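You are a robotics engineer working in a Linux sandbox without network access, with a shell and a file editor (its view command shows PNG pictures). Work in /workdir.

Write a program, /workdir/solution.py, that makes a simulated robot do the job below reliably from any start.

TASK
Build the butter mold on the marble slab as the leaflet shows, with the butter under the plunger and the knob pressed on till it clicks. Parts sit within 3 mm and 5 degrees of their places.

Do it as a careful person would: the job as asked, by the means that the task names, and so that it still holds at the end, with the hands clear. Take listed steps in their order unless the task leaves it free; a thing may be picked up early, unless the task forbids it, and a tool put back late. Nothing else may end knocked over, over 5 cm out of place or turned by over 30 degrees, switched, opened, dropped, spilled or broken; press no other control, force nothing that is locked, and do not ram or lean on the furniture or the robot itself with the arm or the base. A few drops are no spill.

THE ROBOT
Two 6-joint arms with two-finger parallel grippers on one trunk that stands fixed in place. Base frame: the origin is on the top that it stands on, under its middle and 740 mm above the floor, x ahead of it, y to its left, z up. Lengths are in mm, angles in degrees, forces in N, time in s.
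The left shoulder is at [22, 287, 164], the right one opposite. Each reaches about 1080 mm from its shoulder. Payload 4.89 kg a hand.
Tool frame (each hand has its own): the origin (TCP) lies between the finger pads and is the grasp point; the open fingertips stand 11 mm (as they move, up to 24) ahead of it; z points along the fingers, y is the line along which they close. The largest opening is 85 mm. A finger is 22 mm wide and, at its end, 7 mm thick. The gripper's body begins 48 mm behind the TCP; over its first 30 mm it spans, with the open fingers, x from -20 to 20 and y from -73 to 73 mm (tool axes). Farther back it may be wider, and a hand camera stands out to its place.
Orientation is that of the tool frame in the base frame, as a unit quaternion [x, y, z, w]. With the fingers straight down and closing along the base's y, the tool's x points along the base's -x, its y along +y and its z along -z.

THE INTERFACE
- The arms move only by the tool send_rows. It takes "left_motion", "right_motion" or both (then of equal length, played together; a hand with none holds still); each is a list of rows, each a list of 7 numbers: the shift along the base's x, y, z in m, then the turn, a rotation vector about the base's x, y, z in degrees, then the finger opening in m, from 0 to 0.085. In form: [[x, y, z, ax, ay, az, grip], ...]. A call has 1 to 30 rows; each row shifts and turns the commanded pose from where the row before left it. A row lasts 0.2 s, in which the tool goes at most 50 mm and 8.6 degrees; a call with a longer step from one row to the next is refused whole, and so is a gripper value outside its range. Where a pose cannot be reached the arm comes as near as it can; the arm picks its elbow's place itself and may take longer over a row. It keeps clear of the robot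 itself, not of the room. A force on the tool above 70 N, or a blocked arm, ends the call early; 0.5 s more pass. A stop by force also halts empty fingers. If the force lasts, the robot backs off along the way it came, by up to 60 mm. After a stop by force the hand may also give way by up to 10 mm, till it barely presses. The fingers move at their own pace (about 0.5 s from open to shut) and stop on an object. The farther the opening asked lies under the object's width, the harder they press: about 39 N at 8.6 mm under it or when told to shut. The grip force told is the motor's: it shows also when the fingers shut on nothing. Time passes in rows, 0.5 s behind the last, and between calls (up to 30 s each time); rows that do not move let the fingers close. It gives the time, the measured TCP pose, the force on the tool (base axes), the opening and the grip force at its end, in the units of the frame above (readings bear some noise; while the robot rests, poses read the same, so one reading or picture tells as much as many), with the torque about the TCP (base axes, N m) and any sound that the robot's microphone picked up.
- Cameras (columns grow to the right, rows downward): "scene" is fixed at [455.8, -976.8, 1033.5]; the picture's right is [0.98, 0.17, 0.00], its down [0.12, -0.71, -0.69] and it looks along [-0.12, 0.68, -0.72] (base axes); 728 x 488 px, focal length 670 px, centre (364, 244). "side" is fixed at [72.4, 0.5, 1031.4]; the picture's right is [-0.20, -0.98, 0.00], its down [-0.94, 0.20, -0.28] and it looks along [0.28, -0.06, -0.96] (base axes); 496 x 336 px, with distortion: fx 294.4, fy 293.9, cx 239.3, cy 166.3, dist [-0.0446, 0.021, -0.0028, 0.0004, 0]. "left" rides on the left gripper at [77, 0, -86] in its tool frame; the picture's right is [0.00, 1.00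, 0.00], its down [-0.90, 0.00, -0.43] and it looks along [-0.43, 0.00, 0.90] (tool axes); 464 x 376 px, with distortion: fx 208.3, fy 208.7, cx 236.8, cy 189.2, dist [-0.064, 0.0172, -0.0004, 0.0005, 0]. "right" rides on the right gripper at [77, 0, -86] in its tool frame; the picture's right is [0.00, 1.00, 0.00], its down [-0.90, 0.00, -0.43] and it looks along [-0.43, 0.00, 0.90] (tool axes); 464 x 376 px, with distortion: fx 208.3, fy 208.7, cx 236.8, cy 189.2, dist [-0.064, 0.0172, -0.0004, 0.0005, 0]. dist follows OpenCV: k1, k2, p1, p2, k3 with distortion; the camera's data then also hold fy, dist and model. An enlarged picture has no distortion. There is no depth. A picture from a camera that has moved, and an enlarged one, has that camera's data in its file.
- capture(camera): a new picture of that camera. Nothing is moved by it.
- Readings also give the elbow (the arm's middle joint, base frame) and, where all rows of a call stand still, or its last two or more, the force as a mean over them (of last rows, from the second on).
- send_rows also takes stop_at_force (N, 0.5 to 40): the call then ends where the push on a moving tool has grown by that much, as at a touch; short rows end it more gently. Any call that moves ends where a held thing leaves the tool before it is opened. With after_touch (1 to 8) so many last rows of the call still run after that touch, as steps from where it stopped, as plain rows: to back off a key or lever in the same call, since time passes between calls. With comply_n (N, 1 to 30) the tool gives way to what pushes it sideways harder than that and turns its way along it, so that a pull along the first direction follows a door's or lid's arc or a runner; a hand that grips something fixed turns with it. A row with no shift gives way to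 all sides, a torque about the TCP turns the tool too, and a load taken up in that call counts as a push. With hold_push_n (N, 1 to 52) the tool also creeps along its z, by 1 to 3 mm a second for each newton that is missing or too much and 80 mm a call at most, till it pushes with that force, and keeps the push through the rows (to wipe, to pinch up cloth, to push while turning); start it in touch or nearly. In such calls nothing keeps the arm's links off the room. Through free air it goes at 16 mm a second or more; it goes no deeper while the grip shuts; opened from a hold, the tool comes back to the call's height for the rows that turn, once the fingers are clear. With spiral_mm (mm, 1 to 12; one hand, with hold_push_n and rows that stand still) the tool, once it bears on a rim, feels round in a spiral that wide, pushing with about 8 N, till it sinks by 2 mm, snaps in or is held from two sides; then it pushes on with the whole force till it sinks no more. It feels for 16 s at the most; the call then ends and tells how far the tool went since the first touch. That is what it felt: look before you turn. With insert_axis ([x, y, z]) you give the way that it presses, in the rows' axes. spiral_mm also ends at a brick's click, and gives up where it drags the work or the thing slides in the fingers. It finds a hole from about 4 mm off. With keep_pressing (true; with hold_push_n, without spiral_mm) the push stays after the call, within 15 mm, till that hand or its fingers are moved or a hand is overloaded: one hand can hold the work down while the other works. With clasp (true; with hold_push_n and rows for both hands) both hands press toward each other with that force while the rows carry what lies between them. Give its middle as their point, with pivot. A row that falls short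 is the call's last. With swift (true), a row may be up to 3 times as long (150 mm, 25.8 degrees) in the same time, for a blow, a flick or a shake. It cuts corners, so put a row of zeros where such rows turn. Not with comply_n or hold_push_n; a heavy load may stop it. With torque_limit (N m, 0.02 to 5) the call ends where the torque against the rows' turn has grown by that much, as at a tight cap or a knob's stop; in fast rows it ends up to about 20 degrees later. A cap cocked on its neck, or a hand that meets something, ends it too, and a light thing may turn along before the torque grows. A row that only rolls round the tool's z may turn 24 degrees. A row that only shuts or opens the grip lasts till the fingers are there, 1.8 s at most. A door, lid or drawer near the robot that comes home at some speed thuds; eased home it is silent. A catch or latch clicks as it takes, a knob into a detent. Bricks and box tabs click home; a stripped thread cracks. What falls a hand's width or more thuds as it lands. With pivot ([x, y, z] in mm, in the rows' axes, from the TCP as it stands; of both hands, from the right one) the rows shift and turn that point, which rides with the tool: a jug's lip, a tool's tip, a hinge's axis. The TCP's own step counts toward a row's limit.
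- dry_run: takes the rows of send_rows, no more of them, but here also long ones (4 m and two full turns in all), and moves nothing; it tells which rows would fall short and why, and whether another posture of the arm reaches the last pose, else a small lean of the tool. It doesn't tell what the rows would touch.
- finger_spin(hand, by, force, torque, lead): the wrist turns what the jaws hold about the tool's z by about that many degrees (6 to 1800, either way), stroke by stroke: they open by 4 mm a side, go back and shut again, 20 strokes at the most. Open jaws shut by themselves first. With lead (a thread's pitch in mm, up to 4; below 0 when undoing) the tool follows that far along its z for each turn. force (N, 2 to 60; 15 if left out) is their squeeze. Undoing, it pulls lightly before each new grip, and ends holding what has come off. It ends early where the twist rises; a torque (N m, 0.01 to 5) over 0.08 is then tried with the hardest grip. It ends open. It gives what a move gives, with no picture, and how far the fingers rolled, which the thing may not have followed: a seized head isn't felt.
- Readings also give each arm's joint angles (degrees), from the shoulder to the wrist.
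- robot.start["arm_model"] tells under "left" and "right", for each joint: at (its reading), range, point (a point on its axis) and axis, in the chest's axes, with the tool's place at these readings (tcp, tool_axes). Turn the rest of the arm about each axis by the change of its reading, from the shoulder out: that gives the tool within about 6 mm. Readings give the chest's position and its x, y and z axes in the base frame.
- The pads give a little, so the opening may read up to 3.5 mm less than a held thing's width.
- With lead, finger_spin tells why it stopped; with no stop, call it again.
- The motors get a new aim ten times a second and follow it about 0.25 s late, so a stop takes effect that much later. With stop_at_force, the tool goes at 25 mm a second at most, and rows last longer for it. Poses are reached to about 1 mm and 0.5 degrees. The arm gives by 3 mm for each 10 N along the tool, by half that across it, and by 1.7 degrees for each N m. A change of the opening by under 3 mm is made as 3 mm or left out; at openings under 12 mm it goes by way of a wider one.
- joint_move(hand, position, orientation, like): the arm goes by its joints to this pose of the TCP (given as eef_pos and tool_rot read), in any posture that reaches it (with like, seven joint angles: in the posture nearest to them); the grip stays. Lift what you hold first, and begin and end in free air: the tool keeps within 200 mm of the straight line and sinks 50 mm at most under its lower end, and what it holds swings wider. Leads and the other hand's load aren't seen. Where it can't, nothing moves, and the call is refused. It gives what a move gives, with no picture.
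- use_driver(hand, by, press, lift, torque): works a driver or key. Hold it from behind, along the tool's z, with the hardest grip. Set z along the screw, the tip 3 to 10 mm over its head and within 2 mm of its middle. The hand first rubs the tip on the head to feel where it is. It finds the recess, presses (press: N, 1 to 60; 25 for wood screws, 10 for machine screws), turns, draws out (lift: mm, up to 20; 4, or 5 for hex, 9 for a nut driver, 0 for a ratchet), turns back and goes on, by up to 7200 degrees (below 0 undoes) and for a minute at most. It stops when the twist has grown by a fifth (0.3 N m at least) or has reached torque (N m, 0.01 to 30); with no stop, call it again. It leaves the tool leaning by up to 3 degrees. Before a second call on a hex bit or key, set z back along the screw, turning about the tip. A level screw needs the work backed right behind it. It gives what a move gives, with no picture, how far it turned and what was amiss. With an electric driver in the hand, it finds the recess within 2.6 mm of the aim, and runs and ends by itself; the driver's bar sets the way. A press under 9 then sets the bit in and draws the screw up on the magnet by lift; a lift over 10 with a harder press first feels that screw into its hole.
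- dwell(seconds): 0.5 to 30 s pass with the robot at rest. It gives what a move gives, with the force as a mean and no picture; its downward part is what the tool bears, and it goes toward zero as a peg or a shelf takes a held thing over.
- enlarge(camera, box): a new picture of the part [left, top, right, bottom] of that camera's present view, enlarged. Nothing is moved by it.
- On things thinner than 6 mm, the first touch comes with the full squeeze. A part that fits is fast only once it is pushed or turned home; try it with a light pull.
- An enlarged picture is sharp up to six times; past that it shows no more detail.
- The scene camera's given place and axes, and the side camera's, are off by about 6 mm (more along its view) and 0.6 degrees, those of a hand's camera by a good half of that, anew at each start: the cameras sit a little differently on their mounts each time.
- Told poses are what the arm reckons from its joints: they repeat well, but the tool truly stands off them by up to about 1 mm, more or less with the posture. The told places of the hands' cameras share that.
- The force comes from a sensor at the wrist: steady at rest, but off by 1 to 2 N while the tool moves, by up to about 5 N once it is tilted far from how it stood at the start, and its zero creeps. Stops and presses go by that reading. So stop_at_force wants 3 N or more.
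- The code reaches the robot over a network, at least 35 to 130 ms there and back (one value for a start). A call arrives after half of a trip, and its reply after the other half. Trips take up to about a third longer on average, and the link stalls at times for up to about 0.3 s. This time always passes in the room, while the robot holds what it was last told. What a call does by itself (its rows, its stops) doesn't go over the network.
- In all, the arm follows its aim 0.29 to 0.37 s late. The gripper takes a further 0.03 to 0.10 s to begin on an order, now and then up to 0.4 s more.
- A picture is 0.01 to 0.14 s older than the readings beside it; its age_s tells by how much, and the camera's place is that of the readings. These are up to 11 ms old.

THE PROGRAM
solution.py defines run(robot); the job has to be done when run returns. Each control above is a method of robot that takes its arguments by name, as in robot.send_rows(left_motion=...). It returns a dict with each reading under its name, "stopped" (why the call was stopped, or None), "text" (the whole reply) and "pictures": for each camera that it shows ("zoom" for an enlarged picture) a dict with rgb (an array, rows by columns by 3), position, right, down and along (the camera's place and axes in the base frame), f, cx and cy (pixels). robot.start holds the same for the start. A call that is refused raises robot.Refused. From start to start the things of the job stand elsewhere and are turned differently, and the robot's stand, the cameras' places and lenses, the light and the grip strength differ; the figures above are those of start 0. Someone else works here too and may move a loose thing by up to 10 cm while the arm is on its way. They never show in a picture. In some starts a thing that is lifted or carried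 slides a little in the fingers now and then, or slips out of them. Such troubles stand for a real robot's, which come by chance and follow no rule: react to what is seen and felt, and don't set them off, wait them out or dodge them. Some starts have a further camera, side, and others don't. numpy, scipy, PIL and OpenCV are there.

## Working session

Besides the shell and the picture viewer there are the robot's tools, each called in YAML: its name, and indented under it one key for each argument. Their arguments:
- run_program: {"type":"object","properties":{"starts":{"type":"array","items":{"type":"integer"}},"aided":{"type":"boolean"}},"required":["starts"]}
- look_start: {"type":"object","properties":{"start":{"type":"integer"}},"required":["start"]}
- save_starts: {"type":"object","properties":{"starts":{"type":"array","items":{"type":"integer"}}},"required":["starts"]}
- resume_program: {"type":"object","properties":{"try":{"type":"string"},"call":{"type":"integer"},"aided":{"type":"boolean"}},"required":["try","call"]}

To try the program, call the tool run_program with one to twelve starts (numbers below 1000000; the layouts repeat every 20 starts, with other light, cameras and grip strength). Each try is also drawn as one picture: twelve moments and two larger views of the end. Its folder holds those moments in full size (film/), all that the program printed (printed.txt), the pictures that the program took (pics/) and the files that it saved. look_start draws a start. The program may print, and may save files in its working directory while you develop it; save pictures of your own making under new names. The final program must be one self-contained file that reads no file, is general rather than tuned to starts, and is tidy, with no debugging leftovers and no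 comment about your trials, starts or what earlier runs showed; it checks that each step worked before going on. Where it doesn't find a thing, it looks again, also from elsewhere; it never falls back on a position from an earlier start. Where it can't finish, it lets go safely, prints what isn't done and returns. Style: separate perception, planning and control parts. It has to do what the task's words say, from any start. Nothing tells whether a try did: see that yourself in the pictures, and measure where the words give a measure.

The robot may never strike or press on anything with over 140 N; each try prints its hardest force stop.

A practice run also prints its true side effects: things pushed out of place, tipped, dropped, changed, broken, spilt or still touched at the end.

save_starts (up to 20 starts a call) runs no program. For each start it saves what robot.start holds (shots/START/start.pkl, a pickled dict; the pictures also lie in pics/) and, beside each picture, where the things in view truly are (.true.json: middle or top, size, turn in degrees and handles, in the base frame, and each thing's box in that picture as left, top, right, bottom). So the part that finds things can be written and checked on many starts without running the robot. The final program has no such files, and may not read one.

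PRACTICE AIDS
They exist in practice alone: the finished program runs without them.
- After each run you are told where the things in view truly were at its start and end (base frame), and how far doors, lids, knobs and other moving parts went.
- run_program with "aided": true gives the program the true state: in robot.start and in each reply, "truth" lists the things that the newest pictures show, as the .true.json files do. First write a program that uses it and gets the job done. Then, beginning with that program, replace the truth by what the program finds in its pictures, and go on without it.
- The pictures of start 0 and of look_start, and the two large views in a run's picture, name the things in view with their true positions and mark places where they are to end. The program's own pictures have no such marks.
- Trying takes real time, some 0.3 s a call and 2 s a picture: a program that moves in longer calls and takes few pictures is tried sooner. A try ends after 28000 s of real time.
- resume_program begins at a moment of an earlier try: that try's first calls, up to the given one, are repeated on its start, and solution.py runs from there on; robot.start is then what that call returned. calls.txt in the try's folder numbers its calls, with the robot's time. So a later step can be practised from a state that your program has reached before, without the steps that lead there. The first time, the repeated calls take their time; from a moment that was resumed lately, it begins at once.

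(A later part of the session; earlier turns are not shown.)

```bash
cd /workdir; cat src/20_perception.py
```

```text
# ======================================================================================
# Perception
# ======================================================================================

# Each material's brightness range, and its redness and yellowness at the brightness levels.
LEVELS = (12, 35, 80, 140, 210)
MATERIALS = {
    "light": ((18, 255), (0.24, 0.23, 0.18, 0.14, 0.08), (0.39, 0.39, 0.30, 0.24, 0.18)),
    "dark": ((0, 140), (0.50, 0.43, 0.36, 0.28, 0.25), (0.42, 0.39, 0.23, 0.17, 0.15)),
    "butter": ((30, 255), (0.18, 0.17, 0.15, 0.11, 0.05), (0.60, 0.60, 0.59, 0.55, 0.40)),
    "white": ((95, 255), (0.09, 0.09, 0.05, 0.02, 0.00), (0.13, 0.13, 0.06, 0.02, 0.00)),
    "green": ((0, 150), (-0.11, -0.15, -0.17, -0.18, -0.18), (0.19, 0.13, 0.07, 0.05, 0.05)),
    "table": ((0, 120), (0.21, 0.19, 0.14, 0.12, 0.12), (0.18, 0.16, 0.09, 0.08, 0.08)),
    "grey": ((0, 95), (0.05, 0.05, 0.05, 0.05, 0.05), (0.05, 0.05, 0.05, 0.05, 0.05)),
}
# How far a fit may move a pose: shifts along and turns about x, y and z.
FREE = np.array([20, 20, 20, 20, 20, 20.0])
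GROUNDED = np.array([20, 20, 0.6, 20, 20, 20])
LEVEL = np.array([20, 20, 0.01, 0.01, 0.01, 20])
SNUG = np.array([0.2, 0.2, 0.2, 0.2, 0.2, 0.2])
FIXED = np.full(6, 0.001)
ARM_ERROR = np.array([0.5, 0.5, 0.5, 0.1, 0.1, 0.1])
MOUNT_ERROR = np.array([3, 3, 6, 0.3, 0.3, 0.3])
COARSE, FINE = (9, 7, 5, 3.5, 2.5, 1.5, 1), (3.5, 2.5, 1.5, 1, 0.7)
# A fit that may have caught on the wrong edges is begun again from these offsets.
LEANS = [turn(axis, lean) for axis in "xy" for lean in (-7, 7)]
SIDESTEPS = [shift(x, y, 0) for x in (0, -12, 12) for y in (0, -10, 10)]
SEEN, SURE, PLAIN = 0.42, 0.55, 0.7     # agreements: found, confirmed, beyond doubt


def best_of(results):
    """The result with the highest score, which is its first entry."""
    return max(results, key=lambda result: result[0])


def materials_of(rgb):
    """For each material, the pixels that look most like it."""
    red, green, blue = np.log(rgb + 6).transpose(2, 0, 1)
    misfits = []
    for (darkest, brightest), redness, yellowness in MATERIALS.values():
        a = red - green - np.interp(rgb[..., 1], LEVELS, redness)
        b = green - blue - np.interp(rgb[..., 1], LEVELS, yellowness)
        light = green - green.clip(np.log(darkest + 6), np.log(brightest + 6))
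        misfits.append(a * a - 1.3 * a * b + b * b + 0.1 * light * light)
    best = np.argmin(misfits, axis=0)
    return {name: best == index for index, name in enumerate(MATERIALS)}


def white_balance(rgb):
    """The gains that make the brightest things, the slab and the leaflet, a light grey."""
    pixels = rgb.reshape(-1, 3)[rgb.max(2).ravel() < 252]
    return 200 / np.median(pixels[pixels.min(1) >= np.percentile(pixels.min(1), 96)], axis=0)


class View:
    """A hand camera's picture, with the camera's pose and the robot's parts that block it."""

    def __init__(self, picture, gains, mount, screens):
        axes = np.array([picture["right"], picture["down"], picture["along"]]).T
        self.mounted = pose(Rotation.from_matrix(axes).as_matrix(), picture["position"]) @ mount
        self.pose, self.screens = self.mounted, screens
        self.focal, self.middle = picture["f"], np.array([picture["cx"], picture["cy"]]) - 0.5
        self.rgb = cv2.GaussianBlur((picture["rgb"] * gains).astype(np.float32), (0, 0), 0.8)
        self.size = np.array(self.rgb.shape[1::-1])
        self.masks = materials_of(self.rgb)

    @property
    def eye(self):
        return self.pose[:3, 3]

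    def project(self, points):
        local = apply(inverse(self.pose), points)
        return self.middle + self.focal * local[..., :2] / np.maximum(local[..., 2:], 1)

    def scale(self, point):
        """Pixels per millimetre at the point."""
        return self.focal / max(apply(inverse(self.pose), point)[2], 30)

    def rays(self, pixels):
        """The pixels' directions in the camera's frame."""
        flat = (np.asarray(pixels) - self.middle) / self.focal
        return np.concatenate([flat, np.ones_like(flat[..., :1])], -1)

    def onto_level(self, pixels, height):
        rays = self.rays(pixels) @ self.pose[:3, :3].T
        return self.eye + rays * (height - self.eye[2]) / np.minimum(rays[..., 2:], -1e-3)

    def frames(self, points):
        pixels = self.project(points)
        return np.all((pixels > 3) & (pixels < self.size - 4), axis=1)

    def shows(self, points, others):
        """Which points lie in the picture with no other thing in front of them."""
        shown = self.frames(points)
        for things, swell in ((self.screens, 1.5), (others, -1.0)):
            for thing in things:
                shown[shown] = ~thing.hides(points[shown], self.eye, swell)
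        return shown

    def outlines(self, thing, colour=None):
        """The outline of each of the thing's solids, as far as it lies ahead, in pixels."""
        found = []
        for solid in thing.shape.solids:
            corners = apply(inverse(self.pose) @ thing.pose, solid.corners)
            ahead, behind = corners[corners[:, 2] > 20], corners[corners[:, 2] <= 20][:, None]
            if len(ahead) and colour in (None, solid.colour):
                cuts = ahead + (behind - ahead) * (ahead[:, 2:] - 20) / (ahead - behind)[..., 2:]
                pixels = self.project(apply(self.pose, np.r_[ahead, cuts.reshape(-1, 3)]))
                found.append(cv2.convexHull(pixels.astype(np.float32))[:, 0])
        return found

    def cover(self, things, colour=None):
        return painted([outline for thing in things for outline in self.outlines(thing, colour)],
                       self.size)


def painted(outlines, size):
    mask = np.zeros(size[::-1], np.uint8)
    for outline in outlines:
        cv2.fillConvexPoly(mask, (outline * 8).round().astype(np.int32), 1, shift=3)
    return mask


def grown(mask, pixels):
    """The mask widened by so many pixels, or narrowed where they are below zero."""
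    kernel = cv2.getStructuringElement(cv2.MORPH_ELLIPSE, (2 * int(np.ceil(abs(pixels))) + 1,) * 2)
    return (cv2.dilate if pixels > 0 else cv2.erode)(mask.astype(np.uint8), kernel) > 0


def sampled(image, pixels):
    x, y = pixels.astype(np.float32).transpose(2, 0, 1)
    return cv2.remap(image, x, y, cv2.INTER_LINEAR, borderMode=cv2.BORDER_REPLICATE)


@dataclass
class Matches:
    """Marks of a shape, and for each the plane through the eye in which its edge was seen."""
    marks: np.ndarray
    planes: np.ndarray
    weights: np.ndarray
    offsets: np.ndarray


def match_edges(thing, view, scenery, reach):
    """Looks across each visible edge of the thing for the nearest strong change of colour."""
    shape, others = thing.shape, [other for other in scenery if other is not thing]
    toward = apply(inverse(thing.pose), view.eye) - shape.marks
    left, right = (toward * shape.left).sum(1) > 0, (toward * shape.right).sum(1) > 0
    keep = (left != right) | (left & shape.sharp & (reach < 6))
    keep[keep] = view.shows(apply(thing.pose, shape.marks[keep]), others)
    keep[keep] = ~thing.hides(apply(thing.pose, shape.marks[keep]), view.eye, -0.25)
    if keep.sum() < 5:
        return None
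    marks, on_outline = shape.marks[keep], (left != right)[keep]
    pixels, onward, outward = (view.project(apply(thing.pose, marks + 0.1 * step)) for step in
                               (0, shape.tangents[keep], (shape.left + shape.right)[keep]))
    along = unit(onward - pixels)
    across = along[:, ::-1] * [-1, 1]
    across *= np.where((across * (outward - pixels)).sum(1) < 0, -1, 1)[:, None]

    scale = view.scale(thing.centre)
    span = max(2.0, reach * scale)
    steps = np.arange(-np.ceil(span) - 2, np.ceil(span) + 2.1, 0.5)
    lines = pixels[:, None] + steps[:, None] * across[:, None]
    colours = sum(sampled(view.rgb, lines + side * along[:, None]) for side in (-1.5, 0, 1.5)) / 3
    own = sampled(view.masks[shape.colour].astype(np.float32), lines)
    change = length(colours[:, 2:] - colours[:, :-2])
    before, peak, after = change[:, 2:-4], change[:, 3:-3], change[:, 4:-2]
    leaving = (own[:, :-8] - own[:, 8:]).clip(0, 1) * on_outline[:, None]
    scores = (np.sqrt(peak) * (peak >= before) * (peak >= after) * (peak > 3)
              * np.exp(-(steps[4:-4] / span) ** 2) * (1 + min(reach, 4) * leaving))
    best = np.arange(len(marks)), scores.argmax(1)
    before, peak, after = before[best], peak[best], after[best]
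    offsets = steps[4:-4][best[1]] + 0.25 * (
        (before - after) / np.minimum(before - 2 * peak + after, -1e-6)).clip(-1, 1)
    found = pixels + offsets[:, None] * across
    planes = unit(np.cross(view.rays(found), view.rays(found + along)))
    return Matches(marks, planes, (scores[best] > 0) * np.minimum(peak / 12, 1), offsets / scale)


def fit(freedoms, views, scenery, reaches, mount_freedom=FIXED):
    """Moves the things, each within its freedom, until their edges lie on those in the views.

    Each view's camera gives a little too. Gives the change of the mount that all views share.
    """
    things = list(freedoms)
    spreads = np.array([*freedoms.values(), *[ARM_ERROR] * len(views), mount_freedom], float)
    moved, columns = np.zeros(spreads.shape), np.arange(spreads.size).reshape(-1, 6)
    for view in views:
        view.pose = view.mounted
    for reach in reaches:
        found = [(index, slot, view, match_edges(thing, view, scenery, reach))
                 for index, thing in enumerate(things)
                 for slot, view in enumerate(views, len(things))]
        for _ in range(3):
            normal, gradient = np.diag(spreads.ravel() ** -2), (moved / spreads ** 2).ravel()
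            for index, slot, view, matches in found:
                if matches is not None:
                    errors, weights, by_thing, by_camera = misfit(things[index], view, matches, reach)
                    slopes = np.c_[by_thing, by_camera, by_camera]
                    used = columns[[index, slot, -1]].ravel()
                    normal[np.ix_(used, used)] += (slopes.T * weights) @ slopes
                    gradient[used] += slopes.T @ (weights * errors)
            step = -np.linalg.solve(normal, gradient).reshape(-1, 6)
            moved += step
            for thing, six in zip(things, step):
                thing.pose = shift(*thing.centre) @ twist(six) @ shift(*-thing.centre) @ thing.pose
            for view, six in zip(views, moved[len(things):]):
                view.pose = view.mounted @ twist(moved[-1] + six)
    return twist(moved[-1])


def misfit(thing, view, matches, reach):
    """Each mark's distance from its plane, its weight, and how thing and camera change it."""
    scale, points = view.scale(thing.centre), apply(thing.pose, matches.marks)
    local, planes = apply(inverse(view.pose), points), matches.planes @ view.pose[:3, :3].T
    errors = (local * matches.planes).sum(1)
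    leeway = max(reach / 4, 0.5 / scale)
    return (errors, matches.weights / (1 + (errors / leeway) ** 2) * min(scale / 2, 1) ** 2,
            np.c_[planes, np.radians(np.cross(points - thing.centre, planes))],
            -np.c_[matches.planes, np.radians(np.cross(local, matches.planes))])


def colours_met(thing, view, scenery):
    """For each point inside the thing that the view shows, whether it has the right colour."""
    others, met = [other for other in scenery if other is not thing], []
    for solid in thing.shape.solids:
        points = apply(thing.pose, solid.inside)
        x, y = view.project(points[view.shows(points, others)]).round().astype(int).T
        met += list(view.masks[solid.colour][y, x])
    return met


def agreement(thing, views, scenery):
    """From 0 to 1, how well the edges and the colours in the views bear the thing's pose out."""
    scores, weights = [0], [20]
    for view in views:
        matches, colours = match_edges(thing, view, scenery, 1.0), colours_met(thing, view, scenery)
        if matches is not None and colours:
            close = abs(matches.offsets) < max(0.7, 1 / view.scale(thing.centre))
            scores.append(np.mean(close & (matches.weights > 0.3)) * np.mean(colours) ** 0.5)
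            weights.append(4 * len(matches.marks))
    return np.average(scores, weights=weights) * (thing.corners[:, 2].min() > -6)


def gone_from(view, things, scenery):
    """The things of which the view should show much, but whose colour is not there."""
    shown = [(thing, colours_met(thing, view, scenery)) for thing in things]
    return [thing for thing, met in shown if np.mean(met or [1]) < 0.45
            and len(met) > 0.4 * sum(len(solid.inside) for solid in thing.shape.solids)]


def evidence_for(colour, view, known, wall):
    """Per pixel: 1 for that colour, -1 for the background, 0 where known things are in the way."""
    evidence = np.where(view.masks[colour], 1, -1).astype(np.float32)
    ground = view.onto_level(np.dstack(np.meshgrid(*map(np.arange, view.size))), 20)
    evidence[(ground[..., 0] > wall) | (ground[..., 0] < -80) | (abs(ground[..., 1]) > 600)] = -1
    explained = view.cover(known, colour) | view.cover(view.screens)
    explained |= view.cover([thing for thing in known if thing.shape is LEAFLET])
    evidence[grown(explained, 3 * view.scale(view.onto_level(view.size / 2, 20)))] = 0
    return cv2.GaussianBlur(evidence, (0, 0), 0.8)


def blobs_in(evidence, least_area):
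    """The middles of the larger patches of the colour."""
    patches = grown(grown(evidence > 0, -1), 2).astype(np.uint8)
    _, _, stats, middles = cv2.connectedComponentsWithStats(patches)
    areas = stats[1:, cv2.CC_STAT_AREA]
    return [middles[1 + index] for index in np.argsort(-areas)[:6] if areas[index] > least_area]


def slide_outline(thing, view, evidence, reach):
    """Slides the thing's outline over the evidence: the best score, and its middle's pixel then."""
    scale = view.scale(thing.centre)
    shrink = min(1.0, 26 / (thing.shape.radius * scale))
    outlines = [outline * shrink for outline in view.outlines(thing, thing.shape.colour)]
    if not outlines:
        return 0, view.project(thing.centre)
    rim, slack = max(2, 5 * scale * shrink), int(reach * scale * shrink) + 1
    corner = np.floor(np.concatenate(outlines).min(0) - rim - 1)
    size = (np.concatenate(outlines).max(0) + rim + 3 - corner).astype(int).clip(max=300)
    inside = painted([outline - corner for outline in outlines], size) > 0
    around = grown(inside, rim) & ~inside
    template = inside / max(inside.sum(), 1) - around / max(around.sum(), 1)
    patch = cv2.warpAffine(evidence, np.c_[np.eye(2) * shrink, slack - corner],
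                           tuple(map(int, size + 2 * slack)))
    _, score, _, place = cv2.minMaxLoc(cv2.matchTemplate(patch, template.astype(np.float32),
                                                         cv2.TM_CCORR))
    return score / 2, view.project(thing.centre) + (np.array(place) - slack) / shrink


def crossing(views, pixels, height):
    """The point nearest to the pixels' rays; with only one ray, the height decides."""
    matrix, vector = 0.01 * np.outer(UP, UP), 0.01 * height * UP
    for view, pixel in zip(views, pixels):
        ray = unit(view.pose[:3, :3] @ view.rays(pixel))
        aside = np.eye(3) - np.outer(ray, ray)
        matrix, vector = matrix + aside, vector + aside @ view.eye
    return np.linalg.solve(matrix, vector)


@functools.lru_cache(maxsize=None)
def lying_poses(shape, askew):
    """The ways in which the shape rests, or may lie askew, with its middle over the origin."""
    turns = [turn("z", yaw) @ rest for rest in shape.rests for yaw in range(0, 360, 10)]
    if askew:
        turns = ALL_TURNS
    same, kept = shape.symmetries[:, :3, :3], []
    least = 1 + 2 * np.cos(np.radians(22 if askew else 8))
    for turned in turns:
        if not kept or np.einsum("kij,sij->ks", np.array(kept)[:, :3, :3],
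                                 turned[:3, :3] @ same).max() < least:
            kept.append(turned)
    return [shape.grounded(turned) for turned in kept]


def poses_under(shape, view, pixel, support, askew=False):
    """Poses of the shape on a support of that height, with its middle at the pixel."""
    for lying in lying_poses(shape, askew):
        x, y, _ = view.onto_level(pixel, support + apply(lying, shape.centre)[2])
        yield shift(x, y, support) @ lying


def best_guesses(shape, guesses, views, evidences, count):
    """Slides each guess onto the colour in the views; gives the best ones that differ."""
    tried = []
    for guess in guesses:
        thing = Thing(shape, guess)
        height = thing.centre[2]
        for reach in (max(15, 0.6 * shape.radius), 6):
            scores, pixels = zip(*(slide_outline(thing, view, evidence, reach)
                                   for view, evidence in zip(views, evidences)))
            thing.pose = shift(*(crossing(views, pixels, height) - thing.centre)) @ thing.pose
        tried.append((np.mean(scores), thing))
    kept = []
    for score, thing in sorted(tried, key=lambda pair: -pair[0]):
        if len(kept) < count and all(distance > 15 or degrees > 24 for distance, degrees in
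                                     (thing.deviation(other) for _, other in kept)):
            kept.append((score, thing.pose))
    return kept


def best_fit(thing, guesses, views, scenery, freedom=FREE):
    """Fits the thing from each guess and leaves it at the best; gives that fit's agreement."""
    def attempt(guess, reaches):
        thing.pose = guess
        fit({thing: freedom}, views, scenery, reaches)
        return agreement(thing, views, scenery), thing.pose

    results = [attempt(guess, COARSE) for guess in guesses]
    score, best = best_of(results)
    if 0.25 < score < 0.8:
        middle = shift(*thing.shape.centre)
        results += [attempt(best @ middle @ nudge @ inverse(middle), COARSE[1:])
                    for nudge in (SIDESTEPS if freedom is LEVEL else LEANS)]
    return attempt(best_of(results)[1], FINE)[0]


def supports_under(scene, view, pixel):
    """The heights of what a part at that pixel may lie on: the table or a board, and the mold."""
    heights = [height for height in (28, 80) if any(
        thing.distance(view.onto_level([pixel], height + 10), 30)[0] < 30
        and thing.corners[:, 2].max() > height - 3 for thing in scene.mold)]
    return [6] + heights


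def locate(thing, views, scene):
    """Fits a thing that lies about where it is thought to, perhaps turned; gives the agreement."""
    shape, expected = thing.shape, thing.pose
    known = [other for other in scene.things if other is not thing]
    evidences = [evidence_for(shape.colour, view, known, scene.wall) for view in views]
    pixel, support = views[0].project(thing.centre), thing.corners[:, 2].min()
    results = []
    for askew in (False, True) if shape.grips else (False,):
        guesses = best_guesses(shape, poses_under(shape, views[0], pixel, support, askew),
                               views, evidences, 5)
        score = best_fit(thing, [expected] + [guess for _, guess in guesses], views, known,
                         FREE if shape.grips else LEVEL)
        results.append((score, thing.pose))
        if score > PLAIN:
            break
    score, thing.pose = best_of(results)
    return score


def fit_mount(slab, views, scenery):
    """Fits the slab and the mount of the views' camera; gives the agreement and that change."""
    results, rough = [], slab.pose
    for sidestep in SIDESTEPS:
        slab.pose = rough @ sidestep
        change = fit({slab: LEVEL}, views, scenery, (14, 12, *COARSE, 1), MOUNT_ERROR)
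        results.append((agreement(slab, views, scenery), slab.pose, change))
    score, slab.pose, change = best_of(results)
    return score, change


def slid_poses(tool, hold):
    """Poses into which a held part may have slid or swung between the pads."""
    return [tool @ shift(0, 0, 12 + depth) @ turn("y", swing) @ shift(0, 0, -12) @ hold
            for depth in (0, 11, 22, 32) for swing in (-45, -30, -15, 0, 15, 30, 45)]


def leaflet_in(views):
    """Finds the leaflet by its foot, a long step from the table to white paper; or None."""
    across = np.linspace(-200, 200, 21)
    paper = [(x, y, 1.7 * x) for x in (4, 10) for y in across]
    table = [(-x, y, 0) for x in (4, 12) for y in across]
    beside = [(x, side * y, 1.7 * x) for x in (4, 8, 12) for y in (218, 230) for side in (1, -1)]
    signs = np.repeat([1, -1], [len(paper), len(table + beside)])
    places = np.array(list(itertools.product(range(300, 720, 4), range(-300, 300, 8), [0])))
    tried = []
    for yaw in range(-24, 25, 3):
        probes = places[:, None] + apply(turn("z", yaw), paper + table + beside)
        votes = 0
        for view in views:
            evidence = np.where(view.masks["white"], 1, -1) * (1 - view.cover(view.screens))
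            votes += sampled(np.pad(evidence, 1).astype(np.float32), view.project(probes) + 1)
        scores = np.sign(votes) @ signs / len(signs)
        tried.append((scores.max(), yaw, places[scores.argmax()]))
    score, yaw, place = best_of(tried)
    return Thing(LEAFLET, shift(*place) @ turn("z", yaw)) if score > 0.6 else None
```

```bash
cd /workdir; sed -n 1,380p src/30_planning.py
```

```text
# ======================================================================================
# Planning
# ======================================================================================

HANDS = ("right", "left")
OTHER = {"right": "left", "left": "right"}
# The left arm is the mirror image of the right one.
MIRROR = {"right": np.array([1.0, 1.0, 1.0]), "left": np.array([1.0, -1.0, 1.0])}
SHOULDER = np.array([60.0, -420.0, 164.0])
UPPER_ARM, FOREARM, WRIST_SIDE, WRIST_AHEAD, HAND_LENGTH = 425, 392, 134, 100, 242
# Joint ranges, less a reserve and less the postures in which the wrist or the elbow is singular.
JOINT_RANGE = np.array([[-100, 120], [-72, 105], [15, 161], [-60, 267], [22, 158], [-170, 170]])
LINK_RADII = np.array([75, 60, 60, 50, 55, 38, 40, 40, 40])
ALL_LINKS = np.arange(9)
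WIDE_OPEN = 85.0
SELF_MARGIN = 37
ARMS_MARGIN = 75
TRAVEL_MARGIN = 14
SLIDE_MARGIN = 20
TRAVEL_FLOOR = 62       # with the margin, this clears any loose part, wherever it has been put
MEETING_PLACES = np.array([shift(*spot) @ turned for spot, turned in zip(
    np.random.default_rng(0).uniform((170, -170, 210), (370, 170, 400), (4 * len(ALL_TURNS), 3)),
    itertools.cycle(ALL_TURNS))])
REARED_JOINTS = np.array([25, -18, 72, 100, 90, 0])
HOME = {"right": shift(300, -250, 350) @ DOWN, "left": shift(300, 330, 350) @ DOWN}


def joints_for(hand, tools):
    """Inverse kinematics in the arm's usual posture; NaN where a pose is out of reach."""
    x, _, z, tcp = (np.reshape(tools, (-1, 4, 4))[:, :3] * MIRROR[hand][:, None]).transpose(2, 0, 1)
    wrist = tcp - HAND_LENGTH * z - SHOULDER
    with np.errstate(invalid="ignore"):
        pan = np.arctan2(wrist[:, 1], wrist[:, 0]) - np.arcsin(WRIST_SIDE / length(wrist[:, :2]))
        out = np.c_[np.cos(pan), np.sin(pan), 0 * pan]
        side = np.cross(UP, out)
        ahead = unit(np.cross(z, side))
        far, high = ((wrist - WRIST_AHEAD * ahead) * out).sum(1), (wrist - WRIST_AHEAD * ahead) @ UP
        elbow = np.arccos((far ** 2 + high ** 2 - UPPER_ARM ** 2 - FOREARM ** 2)
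                          / (2 * UPPER_ARM * FOREARM))
    lift = np.arctan2(far, high) - np.arctan2(FOREARM * np.sin(elbow),
                                              UPPER_ARM + FOREARM * np.cos(elbow))
    pitch = lift + elbow + np.arctan2(ahead @ UP, (ahead * out).sum(1))
    swing = np.radians(angle(z, side))
    roll = np.arctan2((np.cross(-ahead, x) * z).sum(1), -(ahead * x).sum(1))
    return np.degrees(np.c_[pan, lift, elbow, pitch, swing, roll])


def arm_at(hand, joints):
    """Forward kinematics: the tool poses, and both ends of each link's capsule."""
    pan, lift, elbow, pitch, swing, roll = np.radians(np.reshape(joints, (-1, 6))).T[..., None]
    out = np.c_[np.cos(pan), np.sin(pan), 0 * pan]
    side = np.cross(UP, out)
    upper, fore, ahead = (np.sin(a) * out + np.cos(a) * UP
                          for a in (lift, lift + elbow, lift + elbow - pitch + np.pi / 2))
    z = np.cos(swing) * side - np.sin(swing) * np.cross(ahead, side)
    x = -np.cos(roll) * ahead - np.sin(roll) * np.cross(z, ahead)
    shoulder = SHOULDER + 0 * out
    bend = shoulder + UPPER_ARM * upper + 7 * side
    end = bend + FOREARM * fore
    wrist = end + (WRIST_SIDE - 7) * side + WRIST_AHEAD * ahead
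    links = np.array([
        (shoulder - 160 * UP, shoulder - 100 * UP), (shoulder - 100 * UP, shoulder + 20 * UP),
        (shoulder + 38 * side, shoulder + 158 * side),
        (shoulder + 138 * side, shoulder + 138 * side + 400 * upper),
        (bend + 10 * side, bend + 140 * side), (bend, end), (end - 20 * side, end + 120 * side),
        (wrist - 110 * ahead, wrist + 10 * ahead), (wrist - 20 * z, wrist + 100 * z)])
    x, z, tcp = (vector * MIRROR[hand] for vector in (x, z, wrist + HAND_LENGTH * z))
    tools = np.tile(np.eye(4), (len(x), 1, 1))
    tools[:, :3] = np.stack([x, np.cross(z, x), z, tcp], 2)
    return tools, links.transpose(2, 0, 1, 3) * MIRROR[hand]


def in_range(joints):
    return np.all((joints > JOINT_RANGE[:, 0]) & (joints < JOINT_RANGE[:, 1]), axis=-1)


def carried(tools, points):
    """The points of the tool frame at each of the tool poses."""
    return points @ tools[:, :3, :3].transpose(0, 2, 1) + tools[:, None, :3, 3]


def link_balls(links, which):
    """Balls that fill the chosen links: their centres and radii."""
    centres = np.linspace(links[:, which, 0], links[:, which, 1], 9, axis=2)
    return centres.reshape(len(links), -1, 3), np.repeat(LINK_RADII[which], 9)


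def hand_balls(tools, opening):
    """Balls that fill the gripper: their centres and radii."""
    half, tip = opening / 2, fingertip_reach(opening)
    balls = np.array([(0, 0, -120, 42), (0, 0, -90, 42), (82, 0, -99, 20), (55, 0, -108, 16),
                      (0, 0, -55, 24), (-47, 0, -103, 16)]
                     + [ball for s in (1, -1) for ball in (
                         (0, s * (40 + half / 4), -58, 23), (0, s * (half + 10), tip - 38, 17),
                         (0, s * (half + 6), tip - 11, 12))])
    return carried(tools, balls[:, :3]), balls[:, 3]


def joined(*groups):
    return np.concatenate([g[0] for g in groups], 1), np.concatenate([g[1] for g in groups])


def gap_to_links(balls, links, which):
    """For each posture, the least gap between the balls and the chosen links."""
    start = links[:, None, which, 0]
    axis = links[:, None, which, 1] - start
    offset = balls[0][:, :, None] - start
    along = ((offset * axis).sum(-1) / (axis * axis).sum(-1)).clip(0, 1)
    gaps = length(offset - along[..., None] * axis) - balls[1][:, None] - LINK_RADII[which]
    return gaps.min((1, 2))


def reachable(hand, tools, opening):
    """Which tool poses the arm can take without coming near itself or near another posture."""
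    joints = joints_for(hand, tools)
    wrists = tools[:, :3, 3] - HAND_LENGTH * tools[:, :3, 2] - SHOULDER * MIRROR[hand]
    good = in_range(joints) & (length(wrists[:, :2]) > WRIST_SIDE + 25)
    if good.any():
        tools, links = arm_at(hand, joints[good])
        fist = hand_balls(tools, opening)
        good[good] = np.minimum.reduce([
            gap_to_links(joined(link_balls(links, [6, 7, 8]), fist), links, [0, 1, 2, 3]),
            gap_to_links(link_balls(links, [5]), links, [0, 1, 2]),
            gap_to_links(fist, links, [5])]) > SELF_MARGIN
    return good


@dataclass
class Stance:
    """A hand's pose and opening, and the thing it holds with that thing's pose in the tool."""
    hand: str
    tool: np.ndarray
    opening: float
    load: Thing = None
    hold: np.ndarray = field(default_factory=lambda: np.eye(4))

    def fingers(self, with_housing=True):
        return Thing(gripper(round(self.opening), with_housing), self.tool)

    def links(self):
        return arm_at(self.hand, joints_for(self.hand, self.tool))[1]

    def limbs(self, count):
        """The arm's first links as things that hide what lies behind them."""
        things = []
        for (start, end), radius in zip(self.links[0, :count], LINK_RADII):
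            along = Rotation.align_vectors([end - start], [UP])[0].as_matrix()
            things.append(Thing(rod(radius, round(length(end - start))), pose(along, start)))
        return things


def apart(one, two):
    """Whether both arms keep clear of each other, for each of the stances' tool poses."""
    fists = [hand_balls(np.reshape(stance.tool, (-1, 4, 4)), stance.opening) for stance in (one, two)]
    return ((gap_to_links(link_balls(one.links, ALL_LINKS[2:]), two.links, ALL_LINKS) > ARMS_MARGIN)
            & (gap_to_links(fists[0], two.links, ALL_LINKS) > SELF_MARGIN)
            & (gap_to_links(fists[1], one.links, ALL_LINKS) > SELF_MARGIN))


def resting(hand):
    return Stance(hand, HOME[hand], WIDE_OPEN)


def reared(hand):
    """The arm drawn up high, which lets the other one work close to its base."""
    return Stance(hand, arm_at(hand, REARED_JOINTS)[0][0], WIDE_OPEN)


def screens(stance, other):
    """The parts of the robot that may block the view of the stance's camera."""
    return [stance.fingers(with_housing=False), other.fingers()] + stance.limbs(6) + other.limbs(9)


class Space:
    """The free space of one arm among the things, beside the other arm in any of its stances."""

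    def __init__(self, scene, stance, others, moved=None):
        """Moved maps things to poses at which they are to be thought of instead."""
        self.scene, self.stance, self.others = scene, stance, others
        self.things = [Thing(thing.shape, (moved or {}).get(thing, thing.pose))
                       for thing in scene.things if thing is not stance.load]
        self.things += [other.fingers() for other in others]

    def room(self, points, horizon, floor=0):
        """How far the points are from the floor, the wall and the things."""
        distances = [thing.distance(points, horizon) for thing in self.things]
        return np.min(distances + [points[:, 2] - floor, self.scene.wall - points[:, 0]], axis=0)

    def clears(self, tools, skin, margin, floor):
        return all(self.room(carried(some, skin).reshape(-1, 3), margin + 1, floor).min() >= margin
                   for some in np.array_split(tools, len(tools) // 8 + 1))

    def arm_fits(self, tools):
        """At which of the reachable tool poses the arm keeps clear of the things and the other arm."""
        stance = replace(self.stance, tool=tools)
        centres, radii = link_balls(stance.links, ALL_LINKS[2:])
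        room = self.room(centres.reshape(-1, 3), 80).reshape(len(tools), -1) - radii
        return np.all([room.min(1) > 18, *(apart(stance, other) for other in self.others)], axis=0)

    def fits(self, tools, margin, floor=0):
        """Whether the arm can take all these poses, the gripper keeping the margin."""
        hand, opening = self.stance.hand, self.stance.opening
        tools = np.reshape(tools, (-1, 4, 4))
        return (reachable(hand, tools, opening).all()
                and np.all(abs(np.diff(joints_for(hand, tools), axis=0)) <= 30)
                and self.arm_fits(tools).all()
                and self.clears(tools, gripper(round(opening)).skin, margin, floor))

    def is_open(self, tools, margin=TRAVEL_MARGIN):
        """Whether hand and load can travel through these poses, high over all loose parts."""
        tools, stance = np.reshape(tools, (-1, 4, 4)), self.stance
        if not self.fits(tools, margin, TRAVEL_FLOOR):
            return False
        if stance.load is None:
            return True
        skin = apply(stance.hold, stance.load.shape.skin)
        balls = carried(tools, skin[::5]), np.zeros(len(skin[::5]))
        own = arm_at(stance.hand, joints_for(stance.hand, tools))[1]
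        gaps = [gap_to_links(balls, other.links, ALL_LINKS).min() for other in self.others]
        return (min(gap_to_links(balls, own, ALL_LINKS[:7]).min(), *gaps) > 15
                and self.clears(tools, skin, margin + SLIDE_MARGIN, TRAVEL_FLOOR - SLIDE_MARGIN))

    def leg(self, start, end):
        """A free way between two poses: straight if it can be, else along the joints."""
        hand = self.stance.hand
        first, last = joints_for(hand, [start, end])
        count = int(max(abs(last - first).max() / 2.5, length(end[:3, 3] - start[:3, 3]) / 15)) + 2
        parts = np.linspace(0, 1, count)[:, None]
        by_joints = arm_at(hand, first + (last - first) * parts)[0]
        straight = by_joints.copy()
        straight[:, :3, 3] = start[:3, 3] + (end[:3, 3] - start[:3, 3]) * parts
        for way in (straight, by_joints):
            if self.is_open(way[1:], TRAVEL_MARGIN - 4):
                return way
        return None

    def open_stops(self, goal):
        """Poses in the open over, round and between the hand's pose, the goal and home."""
        hand, start, chance = self.stance.hand, self.stance.tool, self.scene.chance
        ends = joints_for(hand, [start, goal, HOME[hand]])
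        joints = chance.normal(chance.dirichlet([0.25] * 3, 150) @ ends, chance.uniform(3, 16, (150, 1)))
        stops = [raised(end, rise) for end in (start, goal) for rise in (30, 70, 130)]
        return list(filter(self.is_open, [*stops, HOME[hand], *arm_at(hand, joints)[0]]))

    def route(self, goal):
        """The shortest free chain of legs to the goal, or None."""
        if not self.is_open(goal, TRAVEL_MARGIN - 4):
            return None
        stops = [self.stance.tool, goal]
        leg = functools.lru_cache(maxsize=None)(lambda a, b: self.leg(stops[a], stops[b]))
        if leg(0, 1) is None:
            stops += self.open_stops(goal)
        joints = joints_for(self.stance.hand, stops)
        costs = 10 + length(joints[:, None] - joints) ** 1.1
        for _ in range(250):
            before, chain = dijkstra(costs, indices=0, return_predecessors=True)[1], [1]
            while chain[0] > 0:
                chain.insert(0, before[chain[0]])
            if chain[0] < 0:
                break
            pairs = list(zip(chain, chain[1:]))
            blocked = next((pair for pair in pairs if leg(*pair) is None), None)
            if blocked is None:
                return [leg(*pair) for pair in pairs]
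            costs[blocked] = np.inf
        return None

    def way_out(self, directions, least, margin):
        """Where a straight way, along the first direction that does, is in the open; or None."""
        stance = self.stance
        for direction in directions:
            ends = np.array([shift(*(distance * direction)) @ stance.tool
                             for distance in range(least, least + 150, 12)])
            ends = ends[reachable(stance.hand, ends, stance.opening)]
            end = next(filter(self.is_open, ends), None)
            if end is None or not self.fits(line(stance.tool, end), margin):
                continue
            if stance.load is None or direction is UP or self.clears(
                    line(stance.tool, end)[1:], apply(stance.hold, stance.load.shape.skin), 0, 0):
                return end
        return None

    def sees(self, tool, points):
        """The share of the points that nothing hides from the camera at this tool pose."""
        robot = screens(Stance(self.stance.hand, tool, self.stance.opening), self.others[0])
        return 1 - np.any([thing.hides(points, (tool @ CAMERA)[:3, 3], -0.5)
                           for thing in self.things + robot], axis=0).mean()


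def bearing(azimuth, slant):
    """The direction that leans by slant from straight up toward the azimuth."""
    return (turn("z", azimuth) @ turn("y", slant))[:3, 2]


def viewpoints(target, direction, distance):
    """Tool poses whose camera looks at the target from that direction, past the fingers."""
    toward = Rotation.align_vectors([direction], [UP])[0].as_matrix()
    aim = pose(toward, target + distance * direction)
    return np.array([aim @ turn("z", roll) @ DOWN @ turn("y", dip) @ shift(*-CAMERA[:3, 3])
                     for dip in (8, 0) for roll in range(0, 360, 30)])


def sides_to_inspect(earlier):
    """Options for a view of a lying part, from another side than the earlier directions."""
    sides = [(slant, bearing(azimuth, slant)) for azimuth in range(0, 360, 30) for slant in (17, 32)]
    return [(abs(slant - 32) / 20 + sum(max(0, 45 - angle(side, seen)) for seen in earlier) / 8,
             side, 250) for slant, side in sides]


def sides_to_observe(closing):
    """Options for a flat view of a part in the other hand, whose fingers close along that line."""
    return [(abs(slant - 55) / 15 + 1 - abs(bearing(azimuth, 90) @ closing) + farther / 40,
             bearing(azimuth, slant), 260 + farther)
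            for azimuth in range(0, 360, 20) for slant in (40, 55, 65) for farther in (0, 60)]


def plan_view(space, target, options, watch=None):
    """A route to the best viewpoint among options of (cost, direction, distance), or None.

    The points to watch should be in plain sight, and a short way for the joints is preferred.
    """
    stance = space.stance
    watch = target[None] if watch is None else watch
    tools = np.concatenate([viewpoints(target, *option[1:]) for option in options])
    costs = np.repeat([option[0] for option in options], len(tools) // len(options))
    travel = abs(joints_for(stance.hand, tools) - joints_for(stance.hand, stance.tool))
    costs = costs + travel @ [1, 1, 1, 1, 1, 0.5] / 150 + angle(tools[:, :3, 2], -UP) / 60
    usable = np.flatnonzero(in_range(joints_for(stance.hand, tools)))
    usable = usable[reachable(stance.hand, tools[usable], stance.opening)]
    ranked = []
    for index in usable[space.scene.cheapest(costs[usable], 400)]:
        if len(ranked) >= 4 and costs[index] > sorted(ranked)[0][0]:
            break
        if space.is_open(tools[index]):
            ranked.append((costs[index] + 8 * (1 - space.sees(tools[index], watch)), index))
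    for _, index in sorted(ranked)[:6]:
        legs = space.route(tools[index])
        if legs:
            return legs
    return None


@dataclass
class Access:
    """How a hand comes at a part, to take it or to leave it, while the other hand stands by.

    With the fingers at the opening, it moves straight between outside and the tool pose;
    with the part in its fingers, straight between the tool pose and above.
    """
    tool: np.ndarray
    opening: float
    other: Stance
    outside: np.ndarray
    above: np.ndarray = None


def slants_from_base(stance):
    """Directions that lead up and away from the arm's own base."""
    x, y, _ = stance.tool[:3, 3] - SHOULDER * MIRROR[stance.hand]
    return [bearing(np.degrees(np.arctan2(y, x)) + off, slant)
            for slant in (35, 60) for off in (0, 50, -50)]


def approach(scene, stance, other, margin):
    """How the open fingers get round the load at the stance, or away from it; or None."""
    place = {stance.load: stance.tool @ stance.hold}
    for play in (20, 13, 8):
        opening = min(stance.opening + play, WIDE_OPEN)
        space = Space(scene, Stance(stance.hand, stance.tool, opening), [other], place)
        if space.fits(stance.tool, margin):
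            outside = space.way_out([-stance.tool[:3, 2], UP, *slants_from_base(stance)], 45, margin)
            if outside is not None:
                return Access(stance.tool, opening, other, outside)
    return None


def access(scene, stance, other, directions, rise, margin):
    """The approach at the stance, and the load's way out along one of the directions; or None."""
    way = approach(scene, stance, other, margin)
```

```bash
cd /workdir; sed -n 380,640p src/30_planning.py; cat src/40_control.py
```

```text
    way = approach(scene, stance, other, margin)
    above = way and Space(scene, stance, [other]).way_out(directions, rise, margin)
    return None if above is None else replace(way, above=above)


def strain(hand, tools):
    """A cost for each tool pose: it grows with the lean and near the ends of the joints' ranges."""
    joints, lean = joints_for(hand, tools), angle(tools[:, :3, 2], -UP)
    reserve = np.minimum(joints - JOINT_RANGE[:, 0], JOINT_RANGE[:, 1] - joints).min(1)
    cost = lean / 30 + (20 - reserve).clip(min=0) / 6 + abs(joints[:, 5]) / 300
    usable = in_range(joints) & (lean < 100)
    usable[usable] = reachable(hand, tools[usable], 40)
    return np.where(usable, cost, np.inf)


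@dataclass
class Goal:
    """The poses of which a part is to get one, on a straight way down from entry above it.

    The fingers stay above the brim; where they have to, they let the part fall the rest.
    """
    poses: np.ndarray
    entry: float
    brim: float = 0.0

    def release(self, target, stance):
        """The stance in which the hand lets its load go."""
        tool = target @ inverse(stance.hold)
        lowest = apply(tool, gripper(round(stance.opening)).corners)[:, 2].min()
        return replace(stance, tool=raised(tool, max(0, self.brim - lowest)))

    def strains(self, hand, grip_tools):
        """For each grip, the least strain with which the hand could place the part."""
        tools = (self.poses @ grip_tools[:, None]).reshape(-1, 4, 4)
        return strain(hand, tools).reshape(len(grip_tools), -1).min(1)


def seating(scene, step):
    seat = scene.seat(step)
    brim = seat[2, 3] + step.entry + 2 if step.shape is BUTTER else 0
    return Goal(seat @ step.shape.symmetries, step.entry, brim)


def free_spots(scene, part):
    """The roomiest spots on the table and the tray that lie apart and near the slab."""
    spots = [(x, y, 0) for x in range(160, 480, 20) for y in range(-380, 400, 20)]
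    for tray in scene.loose(TRAY):
        spots += list(apply(tray.pose, [(x, y, 8) for x in (-40, 0, 40) for y in (10, 40)]))
    spots = np.array(spots, float)
    room = np.min([thing.distance(spots + 2 * UP, 150) for thing in scene.things
                   if thing is not part and thing.shape is not TRAY], axis=0)
    for tray in scene.loose(TRAY):
        room = np.where(spots[:, 2] < 4, np.minimum(room, tray.distance(spots, 150)), room)
    chosen = []
    for index in np.argsort(length(spots - scene.slab.centre) / 8 - room.clip(max=110)):
        if room[index] > 35 and all(length(spots[index] - spot) > 70 for spot in chosen):
            chosen.append(spots[index])
    return chosen[:7]


def parking(scene, part, rest):
    """The goal of laying the part down on a free spot, in that way of resting."""
    shape, others = part.shape, [thing for thing in scene.things if thing is not part]
    lying = [shift(*spot) @ turn("z", yaw) @ shape.grounded(rest)
             for spot in free_spots(scene, part) for yaw in range(0, 360, 30)]
    clear = [place for place in lying if all(
        thing.distance(apply(raised(place, 9), shape.skin), 9).min() > 8 for thing in others)]
    return Goal((np.reshape(clear, (-1, 1, 4, 4)) @ shape.symmetries).reshape(-1, 4, 4), 5)


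@dataclass
class Handover:
    """The taker's stance, and how the fingers of each hand get round the part or away from it."""
    taker: Stance
    giving: Access
    taking: Access


@dataclass
class Delivery:
    """How a held part gets to its target: through the handovers, then by the access."""
    target: np.ndarray
    way: Access
    handovers: tuple = ()


def plan_placing(scene, stance, goal):
    """The delivery of the held part to the cheapest of the goal's poses; or None."""
    for index in scene.cheapest(strain(stance.hand, goal.poses @ inverse(stance.hold)), 12):
        target = goal.poses[index]
        way = access(scene, goal.release(target, stance), resting(OTHER[stance.hand]), [UP],
                     round(goal.entry) + 20, 1.5)
        if way:
            return Delivery(target, way)
    return None


def holding(hand, part, grip):
    return Stance(hand, part.pose @ grip.tool, grip.width, part, inverse(grip.tool))


@functools.lru_cache(maxsize=None)
def fists_on(shape):
    """For each of the shape's grips, the centres of the open gripper's balls."""
    return np.concatenate([hand_balls(grip.tool[None], grip.width + 10)[0] for grip in shape.grips])


def can_share(one, two):
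    """Whether either hand can open and close on the part while the other one holds it."""
    return all(Thing(gripper(round(shut.opening)), inverse(shut.hold)).distance(
        apply(inverse(wide.hold), gripper(round(wide.opening) + 8).skin), 4).min() > 3
        for shut, wide in ((one, two), (two, one)))


def plan_meeting(scene, giver, taker):
    """The handover at a place in the air where both hands can hold the part; or None."""
    def stances_at(place):
        return [replace(stance, tool=place @ inverse(stance.hold)) for stance in (giver, taker)]

    spaces = [Space(scene, stance, [resting(OTHER[stance.hand])]) for stance in (giver, taker)]
    places = MEETING_PLACES @ shift(*-giver.load.shape.centre)
    costs = sum(strain(stance.hand, stance.tool) for stance in stances_at(places))
    places = places[scene.cheapest(costs + MEETING_PLACES[:, 2, 3] / 150, 800)]
    if len(places):
        one, two = stances_at(places)
        places = places[apart(one, two) & spaces[0].arm_fits(one.tool) & spaces[1].arm_fits(two.tool)]
    for one, two in map(stances_at, places[:15]):
        if spaces[0].is_open(one.tool) and spaces[1].is_open(two.tool):
            taking = approach(scene, two, one, 3)
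            giving = taking and approach(scene, one, two, 3)
            if giving:
                return Handover(two, giving, taking)
    return None


def plan_delivery(scene, giver, goal, handovers):
    """The delivery of the held part with so many changes of hands; or None."""
    if not handovers:
        return plan_placing(scene, giver, goal)
    shape, hand = giver.load.shape, OTHER[giver.hand]
    centres, radii = hand_balls(inverse(giver.hold)[None], giver.opening + 10)
    gaps = (length(fists_on(shape)[:, :, None] - centres) - radii - radii[:, None]).min((1, 2))
    costs = np.where(gaps > 0, shape.grip_costs + (10 - gaps).clip(min=0) / 3, np.inf)
    if handovers == 1:
        indices = scene.cheapest(costs + goal.strains(hand, shape.grip_tools))
    else:
        indices = scene.cheapest(costs)[::7]
    takers = (holding(hand, giver.load, shape.grips[index]) for index in indices)
    for taker in itertools.islice(filter(functools.partial(can_share, giver), takers), 20):
        rest = plan_delivery(scene, taker, goal, handovers - 1)
        first = rest and plan_meeting(scene, giver, taker)
        if first:
            return replace(rest, handovers=(first, *rest.handovers))
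    return None


def finger_room(scene, part, tool, width):
    """How far the fingers, a little open round the part, are from the other things."""
    points = apply(tool, gripper(round(width) + 8, False).skin)
    return min(thing.distance(points, 10).min() for thing in scene.things if thing is not part)


def pickings(scene, parts, goal=None):
    """The stances in which a hand can take one of the parts, with their accesses, cheapest first.

    With a goal, only those from which the hand may reach that too.
    """
    stances, costs = [], []
    for hand, part in itertools.product(HANDS, parts):
        shape = part.shape
        stances += [holding(hand, part, grip) for grip in shape.grips]
        costs += list(strain(hand, part.pose @ shape.grip_tools) + shape.grip_costs
                      + length(part.centre - HOME[hand][:3, 3]) / 200
                      + (goal.strains(hand, shape.grip_tools) if goal else 0))
    ranked = [stances[index] for index in scene.cheapest(np.array(costs))]
    roomy = (stance for stance in ranked if stance.fingers().corners[:, 2].min() > 0.5
             and finger_room(scene, stance.load, stance.tool, stance.opening) > 1)
    for stand_by, some in zip((resting, reared), itertools.tee(roomy)):
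        for stance in some:
            way = access(scene, stance, stand_by(OTHER[stance.hand]),
                         [UP, *slants_from_base(stance)], 30, 1)
            if way:
                yield stance, way


def plan_pick(scene, parts, goal):
    """The stance, the access and the delivery that bring one of the parts to the goal; or None."""
    for handovers, count in ((0, 40), (1, 12), (2, 3)):
        for stance, way in itertools.islice(pickings(scene, parts, None if handovers else goal), count):
            delivery = plan_delivery(scene, stance, goal, handovers)
            if delivery:
                return stance, way, delivery
    return None


def plan_touch(scene, part, opening, leans, travel=np.zeros(3)):
    """The access with which fingertips stand on the part's top and can then travel; or None.

    Gives the hand too. Fingers that are apart should stand in line with the part's length.
    """
    plumb = part.centre + np.arange(80, -30, -0.25)[:, None] * UP
    top = plumb[np.argmax(part.distance(plumb, 1) <= 0)]
    ways = [grip for yaw in range(0, 180, 15) for grip in grips(opening, top, 0, leans, turn("z", yaw))]
    tools = np.array([grip.tool for grip in ways])
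    extra = [grip.cost for grip in ways] - abs(tools[:, :3, 1] @ part.pose[:3, 0]) * opening / 5
    costs = np.array([strain(hand, tools) + strain(hand, shift(*travel) @ tools) + extra
                      for hand in HANDS])
    for side, index in zip(*np.unravel_index(scene.cheapest(costs.ravel(), 150), costs.shape)):
        hand, tool = HANDS[side], tools[index]
        stance, other = Stance(hand, raised(tool, 3), opening), resting(OTHER[hand])
        space = Space(scene, stance, [other])
        if space.fits(line(stance.tool, shift(*travel) @ stance.tool), 0.5):
            outside = space.way_out([UP, *slants_from_base(stance)], 20, 0.5)
            if outside is not None:
                return hand, Access(tool, opening, other, outside)
    return None


def settled(part):
    """The pose in which the part would rest if nothing propped it up."""
    ups = [part.pose[:3, :3] @ (rest @ same)[2, :3]
           for rest in part.shape.rests for same in part.shape.symmetries]
    righting = Rotation.align_vectors([UP], [max(ups, key=lambda up: up[2])])[0].as_matrix()
    return (shift(*part.centre[:2], max(0, part.corners[:, 2].min()))
            @ part.shape.grounded(pose(righting @ part.pose[:3, :3])))


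def drags_into_the_clear(scene, part):
    """Level ways for a hemmed-in part, first those that leave the most room for a grip."""
    shape, others = part.shape, [thing for thing in scene.things if thing is not part]
    flat = settled(part)
    tools = flat @ shape.grip_tools
    upright = [index for index in np.argsort(angle(tools[:, :3, 2], -UP) / 5 + shape.grip_costs)
               if apply(tools[index], gripper(shape.grips[index].width).corners)[:, 2].min() > 0]
    upright = upright[:24]

    def room(place, travel):
        points = apply(raised(place, 2.5), shape.skin) + travel
        return min(0, *(thing.distance(points, 3).min() for thing in others))

    def passable(travel):
        return room(part.pose, travel) > room(part.pose, 0) - 1 - length(travel) / 40

    def merit(travel):
        moved = shift(*travel) @ tools[upright]
        strains = np.min([strain(hand, moved) for hand in HANDS], axis=0).clip(max=12)
        rooms = [finger_room(scene, part, tool, shape.grips[index].width)
                 for tool, index in zip(moved, upright)]
        return (max(np.clip(rooms, -8, 8) - strains, default=0) + 3 * room(flat, travel)
                - length(travel) / 50 - length(part.centre + travel - scene.slab.centre) / 150)

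    travels = []
    for azimuth in heading(part.pose) + np.arange(0, 360, 7.5):
        steps = np.arange(5, 221, 5)[:, None] * bearing(azimuth, 90)
        travels += list(itertools.takewhile(passable, steps))[1::4]
    return sorted(travels, key=merit, reverse=True)


# ======================================================================================
# Control
# ======================================================================================

STILL = np.zeros(6)


def steps_between(tools):
    """The shifts and turns, in base axes, that lead from each pose to the next."""
    turns = Rotation.from_matrix(tools[1:, :3, :3] @ tools[:-1, :3, :3].transpose(0, 2, 1))
    return np.c_[np.diff(tools[:, :3, 3], axis=0), turns.as_rotvec(degrees=True)]


class Arms:
    """Sends rows to the robot and keeps its latest readings.

    The joints stick, so a tool comes to rest about half a millimetre off its aim, now to this
    side and now to that. Moves are therefore reckoned from the aim, which readings only refine.
    """

    def __init__(self, robot):
        self.robot = robot
        self.reading = dict(robot.start)
        self.asked = {hand: self.gap(hand) for hand in HANDS}
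        self.aims = {hand: self.tool(hand) for hand in HANDS}
        self.clicked = False

    def tool(self, hand):
        return pose(Rotation.from_quat(self.reading[f"{hand}_tool_rot"]).as_matrix(),
                    self.reading[f"{hand}_eef_pos"])

    def gap(self, hand):
        return float(np.clip(self.reading[f"{hand}_finger_gap"], 0, WIDE_OPEN))

    def grips_something(self, hand):
        return self.reading[f"{hand}_gripper_force"] > 1.5 and self.gap(hand) > 4

    def in_usual_posture(self, hand):
        """Whether the joints stand as the plans reckon for the tool's pose."""
        joints = np.delete(self.reading[f"{hand}_joint angles"], 2)
        return np.all(np.cos(np.radians(joints - joints_for(hand, self.tool(hand)))) > 0.98)

    def order(self, control, **arguments):
        try:
            reply = control(**arguments)
        except self.robot.Refused as refusal:
            raise Trouble(f"a move was refused: {refusal}") from refusal
        self.reading.update(reply)
        self.clicked |= any(text.startswith("heard") and ("click" in text or "snap" in text)
                            for text in reply["text"].splitlines())
        return reply

    def swing_home(self, hand):
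        """Takes the arm home by its joints, into the usual posture."""
        self.order(self.robot.joint_move, hand=hand, position=HOME[hand][:3, 3].tolist(),
                   orientation=Rotation.from_matrix(HOME[hand][:3, :3]).as_quat().tolist(),
                   like=np.insert(joints_for(hand, HOME[hand])[0], 2, 0).tolist())
        self.aims[hand] = self.tool(hand)

    def send(self, hand, steps, **options):
        """Runs steps of a shift and a turn in base axes; tells whether a stop ended them."""
        for first in range(0, len(steps), 30):
            some = np.array(steps[first:first + 30])
            rows = np.c_[some[:, :3] / 1000, some[:, 3:], [self.asked[hand] / 1000] * len(some)]
            reply = self.order(self.robot.send_rows, **{f"{hand}_motion": rows.tolist()}, **options)
            self.follow_aim(hand, some, reply["stopped"])
            if reply["stopped"]:
                return True
        return False

    def follow_aim(self, hand, steps, stopped):
        """Moves the aim along the steps; after a stop, only as far as the tool got."""
        path, tool = [self.aims[hand]], self.tool(hand)
        for step in np.repeat(steps, 8, axis=0) / 8:
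            path.append(pose(twist(step)[:3, :3] @ path[-1][:3, :3], path[-1][:3, 3] + step[:3]))
        aim = min(path, key=lambda aim: length(untwist(inverse(aim) @ tool))) if stopped else path[-1]
        off = untwist(inverse(aim) @ tool)
        self.aims[hand] = aim @ twist(off * (0.2 if abs(off).max() < 3 else 1))

    def travel(self, hand, legs, pace=40.0):
        """Follows the legs at the pace (mm a row), pausing so as not to cut their corners."""
        steps = []
        for leg in [np.r_[[self.aims[hand]], legs[0][1:]], *legs[1:]]:
            fine = steps_between(leg)
            effort = np.maximum(length(fine[:, :3]) / pace, length(fine[:, 3:]) / min(8, pace / 4))
            every = max(1, int(1 / max(effort.max(), 1e-6)))
            stops = leg[np.unique(np.r_[np.arange(0, len(leg), every), len(leg) - 1])]
            steps += [*steps_between(stops), STILL]
        if self.send(hand, steps + [STILL]):
            self.send(hand, [STILL] * 3)
            raise Trouble(f"the {hand} hand was stopped on its way")
        miss = untwist(inverse(legs[-1][-1]) @ self.tool(hand))
        if length(miss[:3]) > 8 or length(miss[3:]) > 3:
            raise Trouble(f"the {hand} hand did not get where it was sent")

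    def glide(self, hand, goal, pace=15.0):
        self.travel(hand, [line(self.tool(hand), goal, pace / 2)], pace)

    def feel(self, hand, goal, force, pace=4.0):
        """Goes straight to the goal unless it meets the force; tells whether it did meet it."""
        steps = steps_between(line(self.aims[hand], goal, pace))
        return self.send(hand, steps, stop_at_force=force)

    def push(self, hand, depth):
        """A short push down and back; the arm's spring turns the depth into about 3 N a mm.

        It aims a little toward the shoulder, because the arm gives outward under the load.
        """
        outward = unit((self.aims[hand][:3, 3] - SHOULDER * MIRROR[hand]) * [1, 1, 0])
        back = np.r_[UP + 0.12 * outward, 0, 0, 0]
        self.send(hand, [-depth * back, STILL, (depth + 10) * back, STILL])

    def ease_in(self, hand):
        """Pushes the held part down lightly, letting chamfers guide it."""
        self.send(hand, [STILL] * 8, hold_push_n=7, comply_n=2, insert_axis=(-UP).tolist())
        self.aims[hand] = self.tool(hand)

    def spiral(self, hand):
        """Lets the held part feel round on a rim until it drops in, and pushes it down."""
        self.send(hand, [STILL] * 3, hold_push_n=9, spiral_mm=3, insert_axis=(-UP).tolist())
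        self.aims[hand] = self.tool(hand)

    def rise(self, hand, height):
        self.send(hand, [*steps_between(line(np.eye(4), shift(0, 0, height))), STILL])

    def set_fingers(self, hand, opening):
        opening = float(np.clip(opening, 0, WIDE_OPEN))
        if abs(opening - self.asked[hand]) > 1:
            self.asked[hand] = opening
            self.send(hand, [STILL] * 2)

    def picture(self, hand, box):
        return self.robot.enlarge(camera=hand, box=[int(round(v)) for v in box])["pictures"]["zoom"]
```

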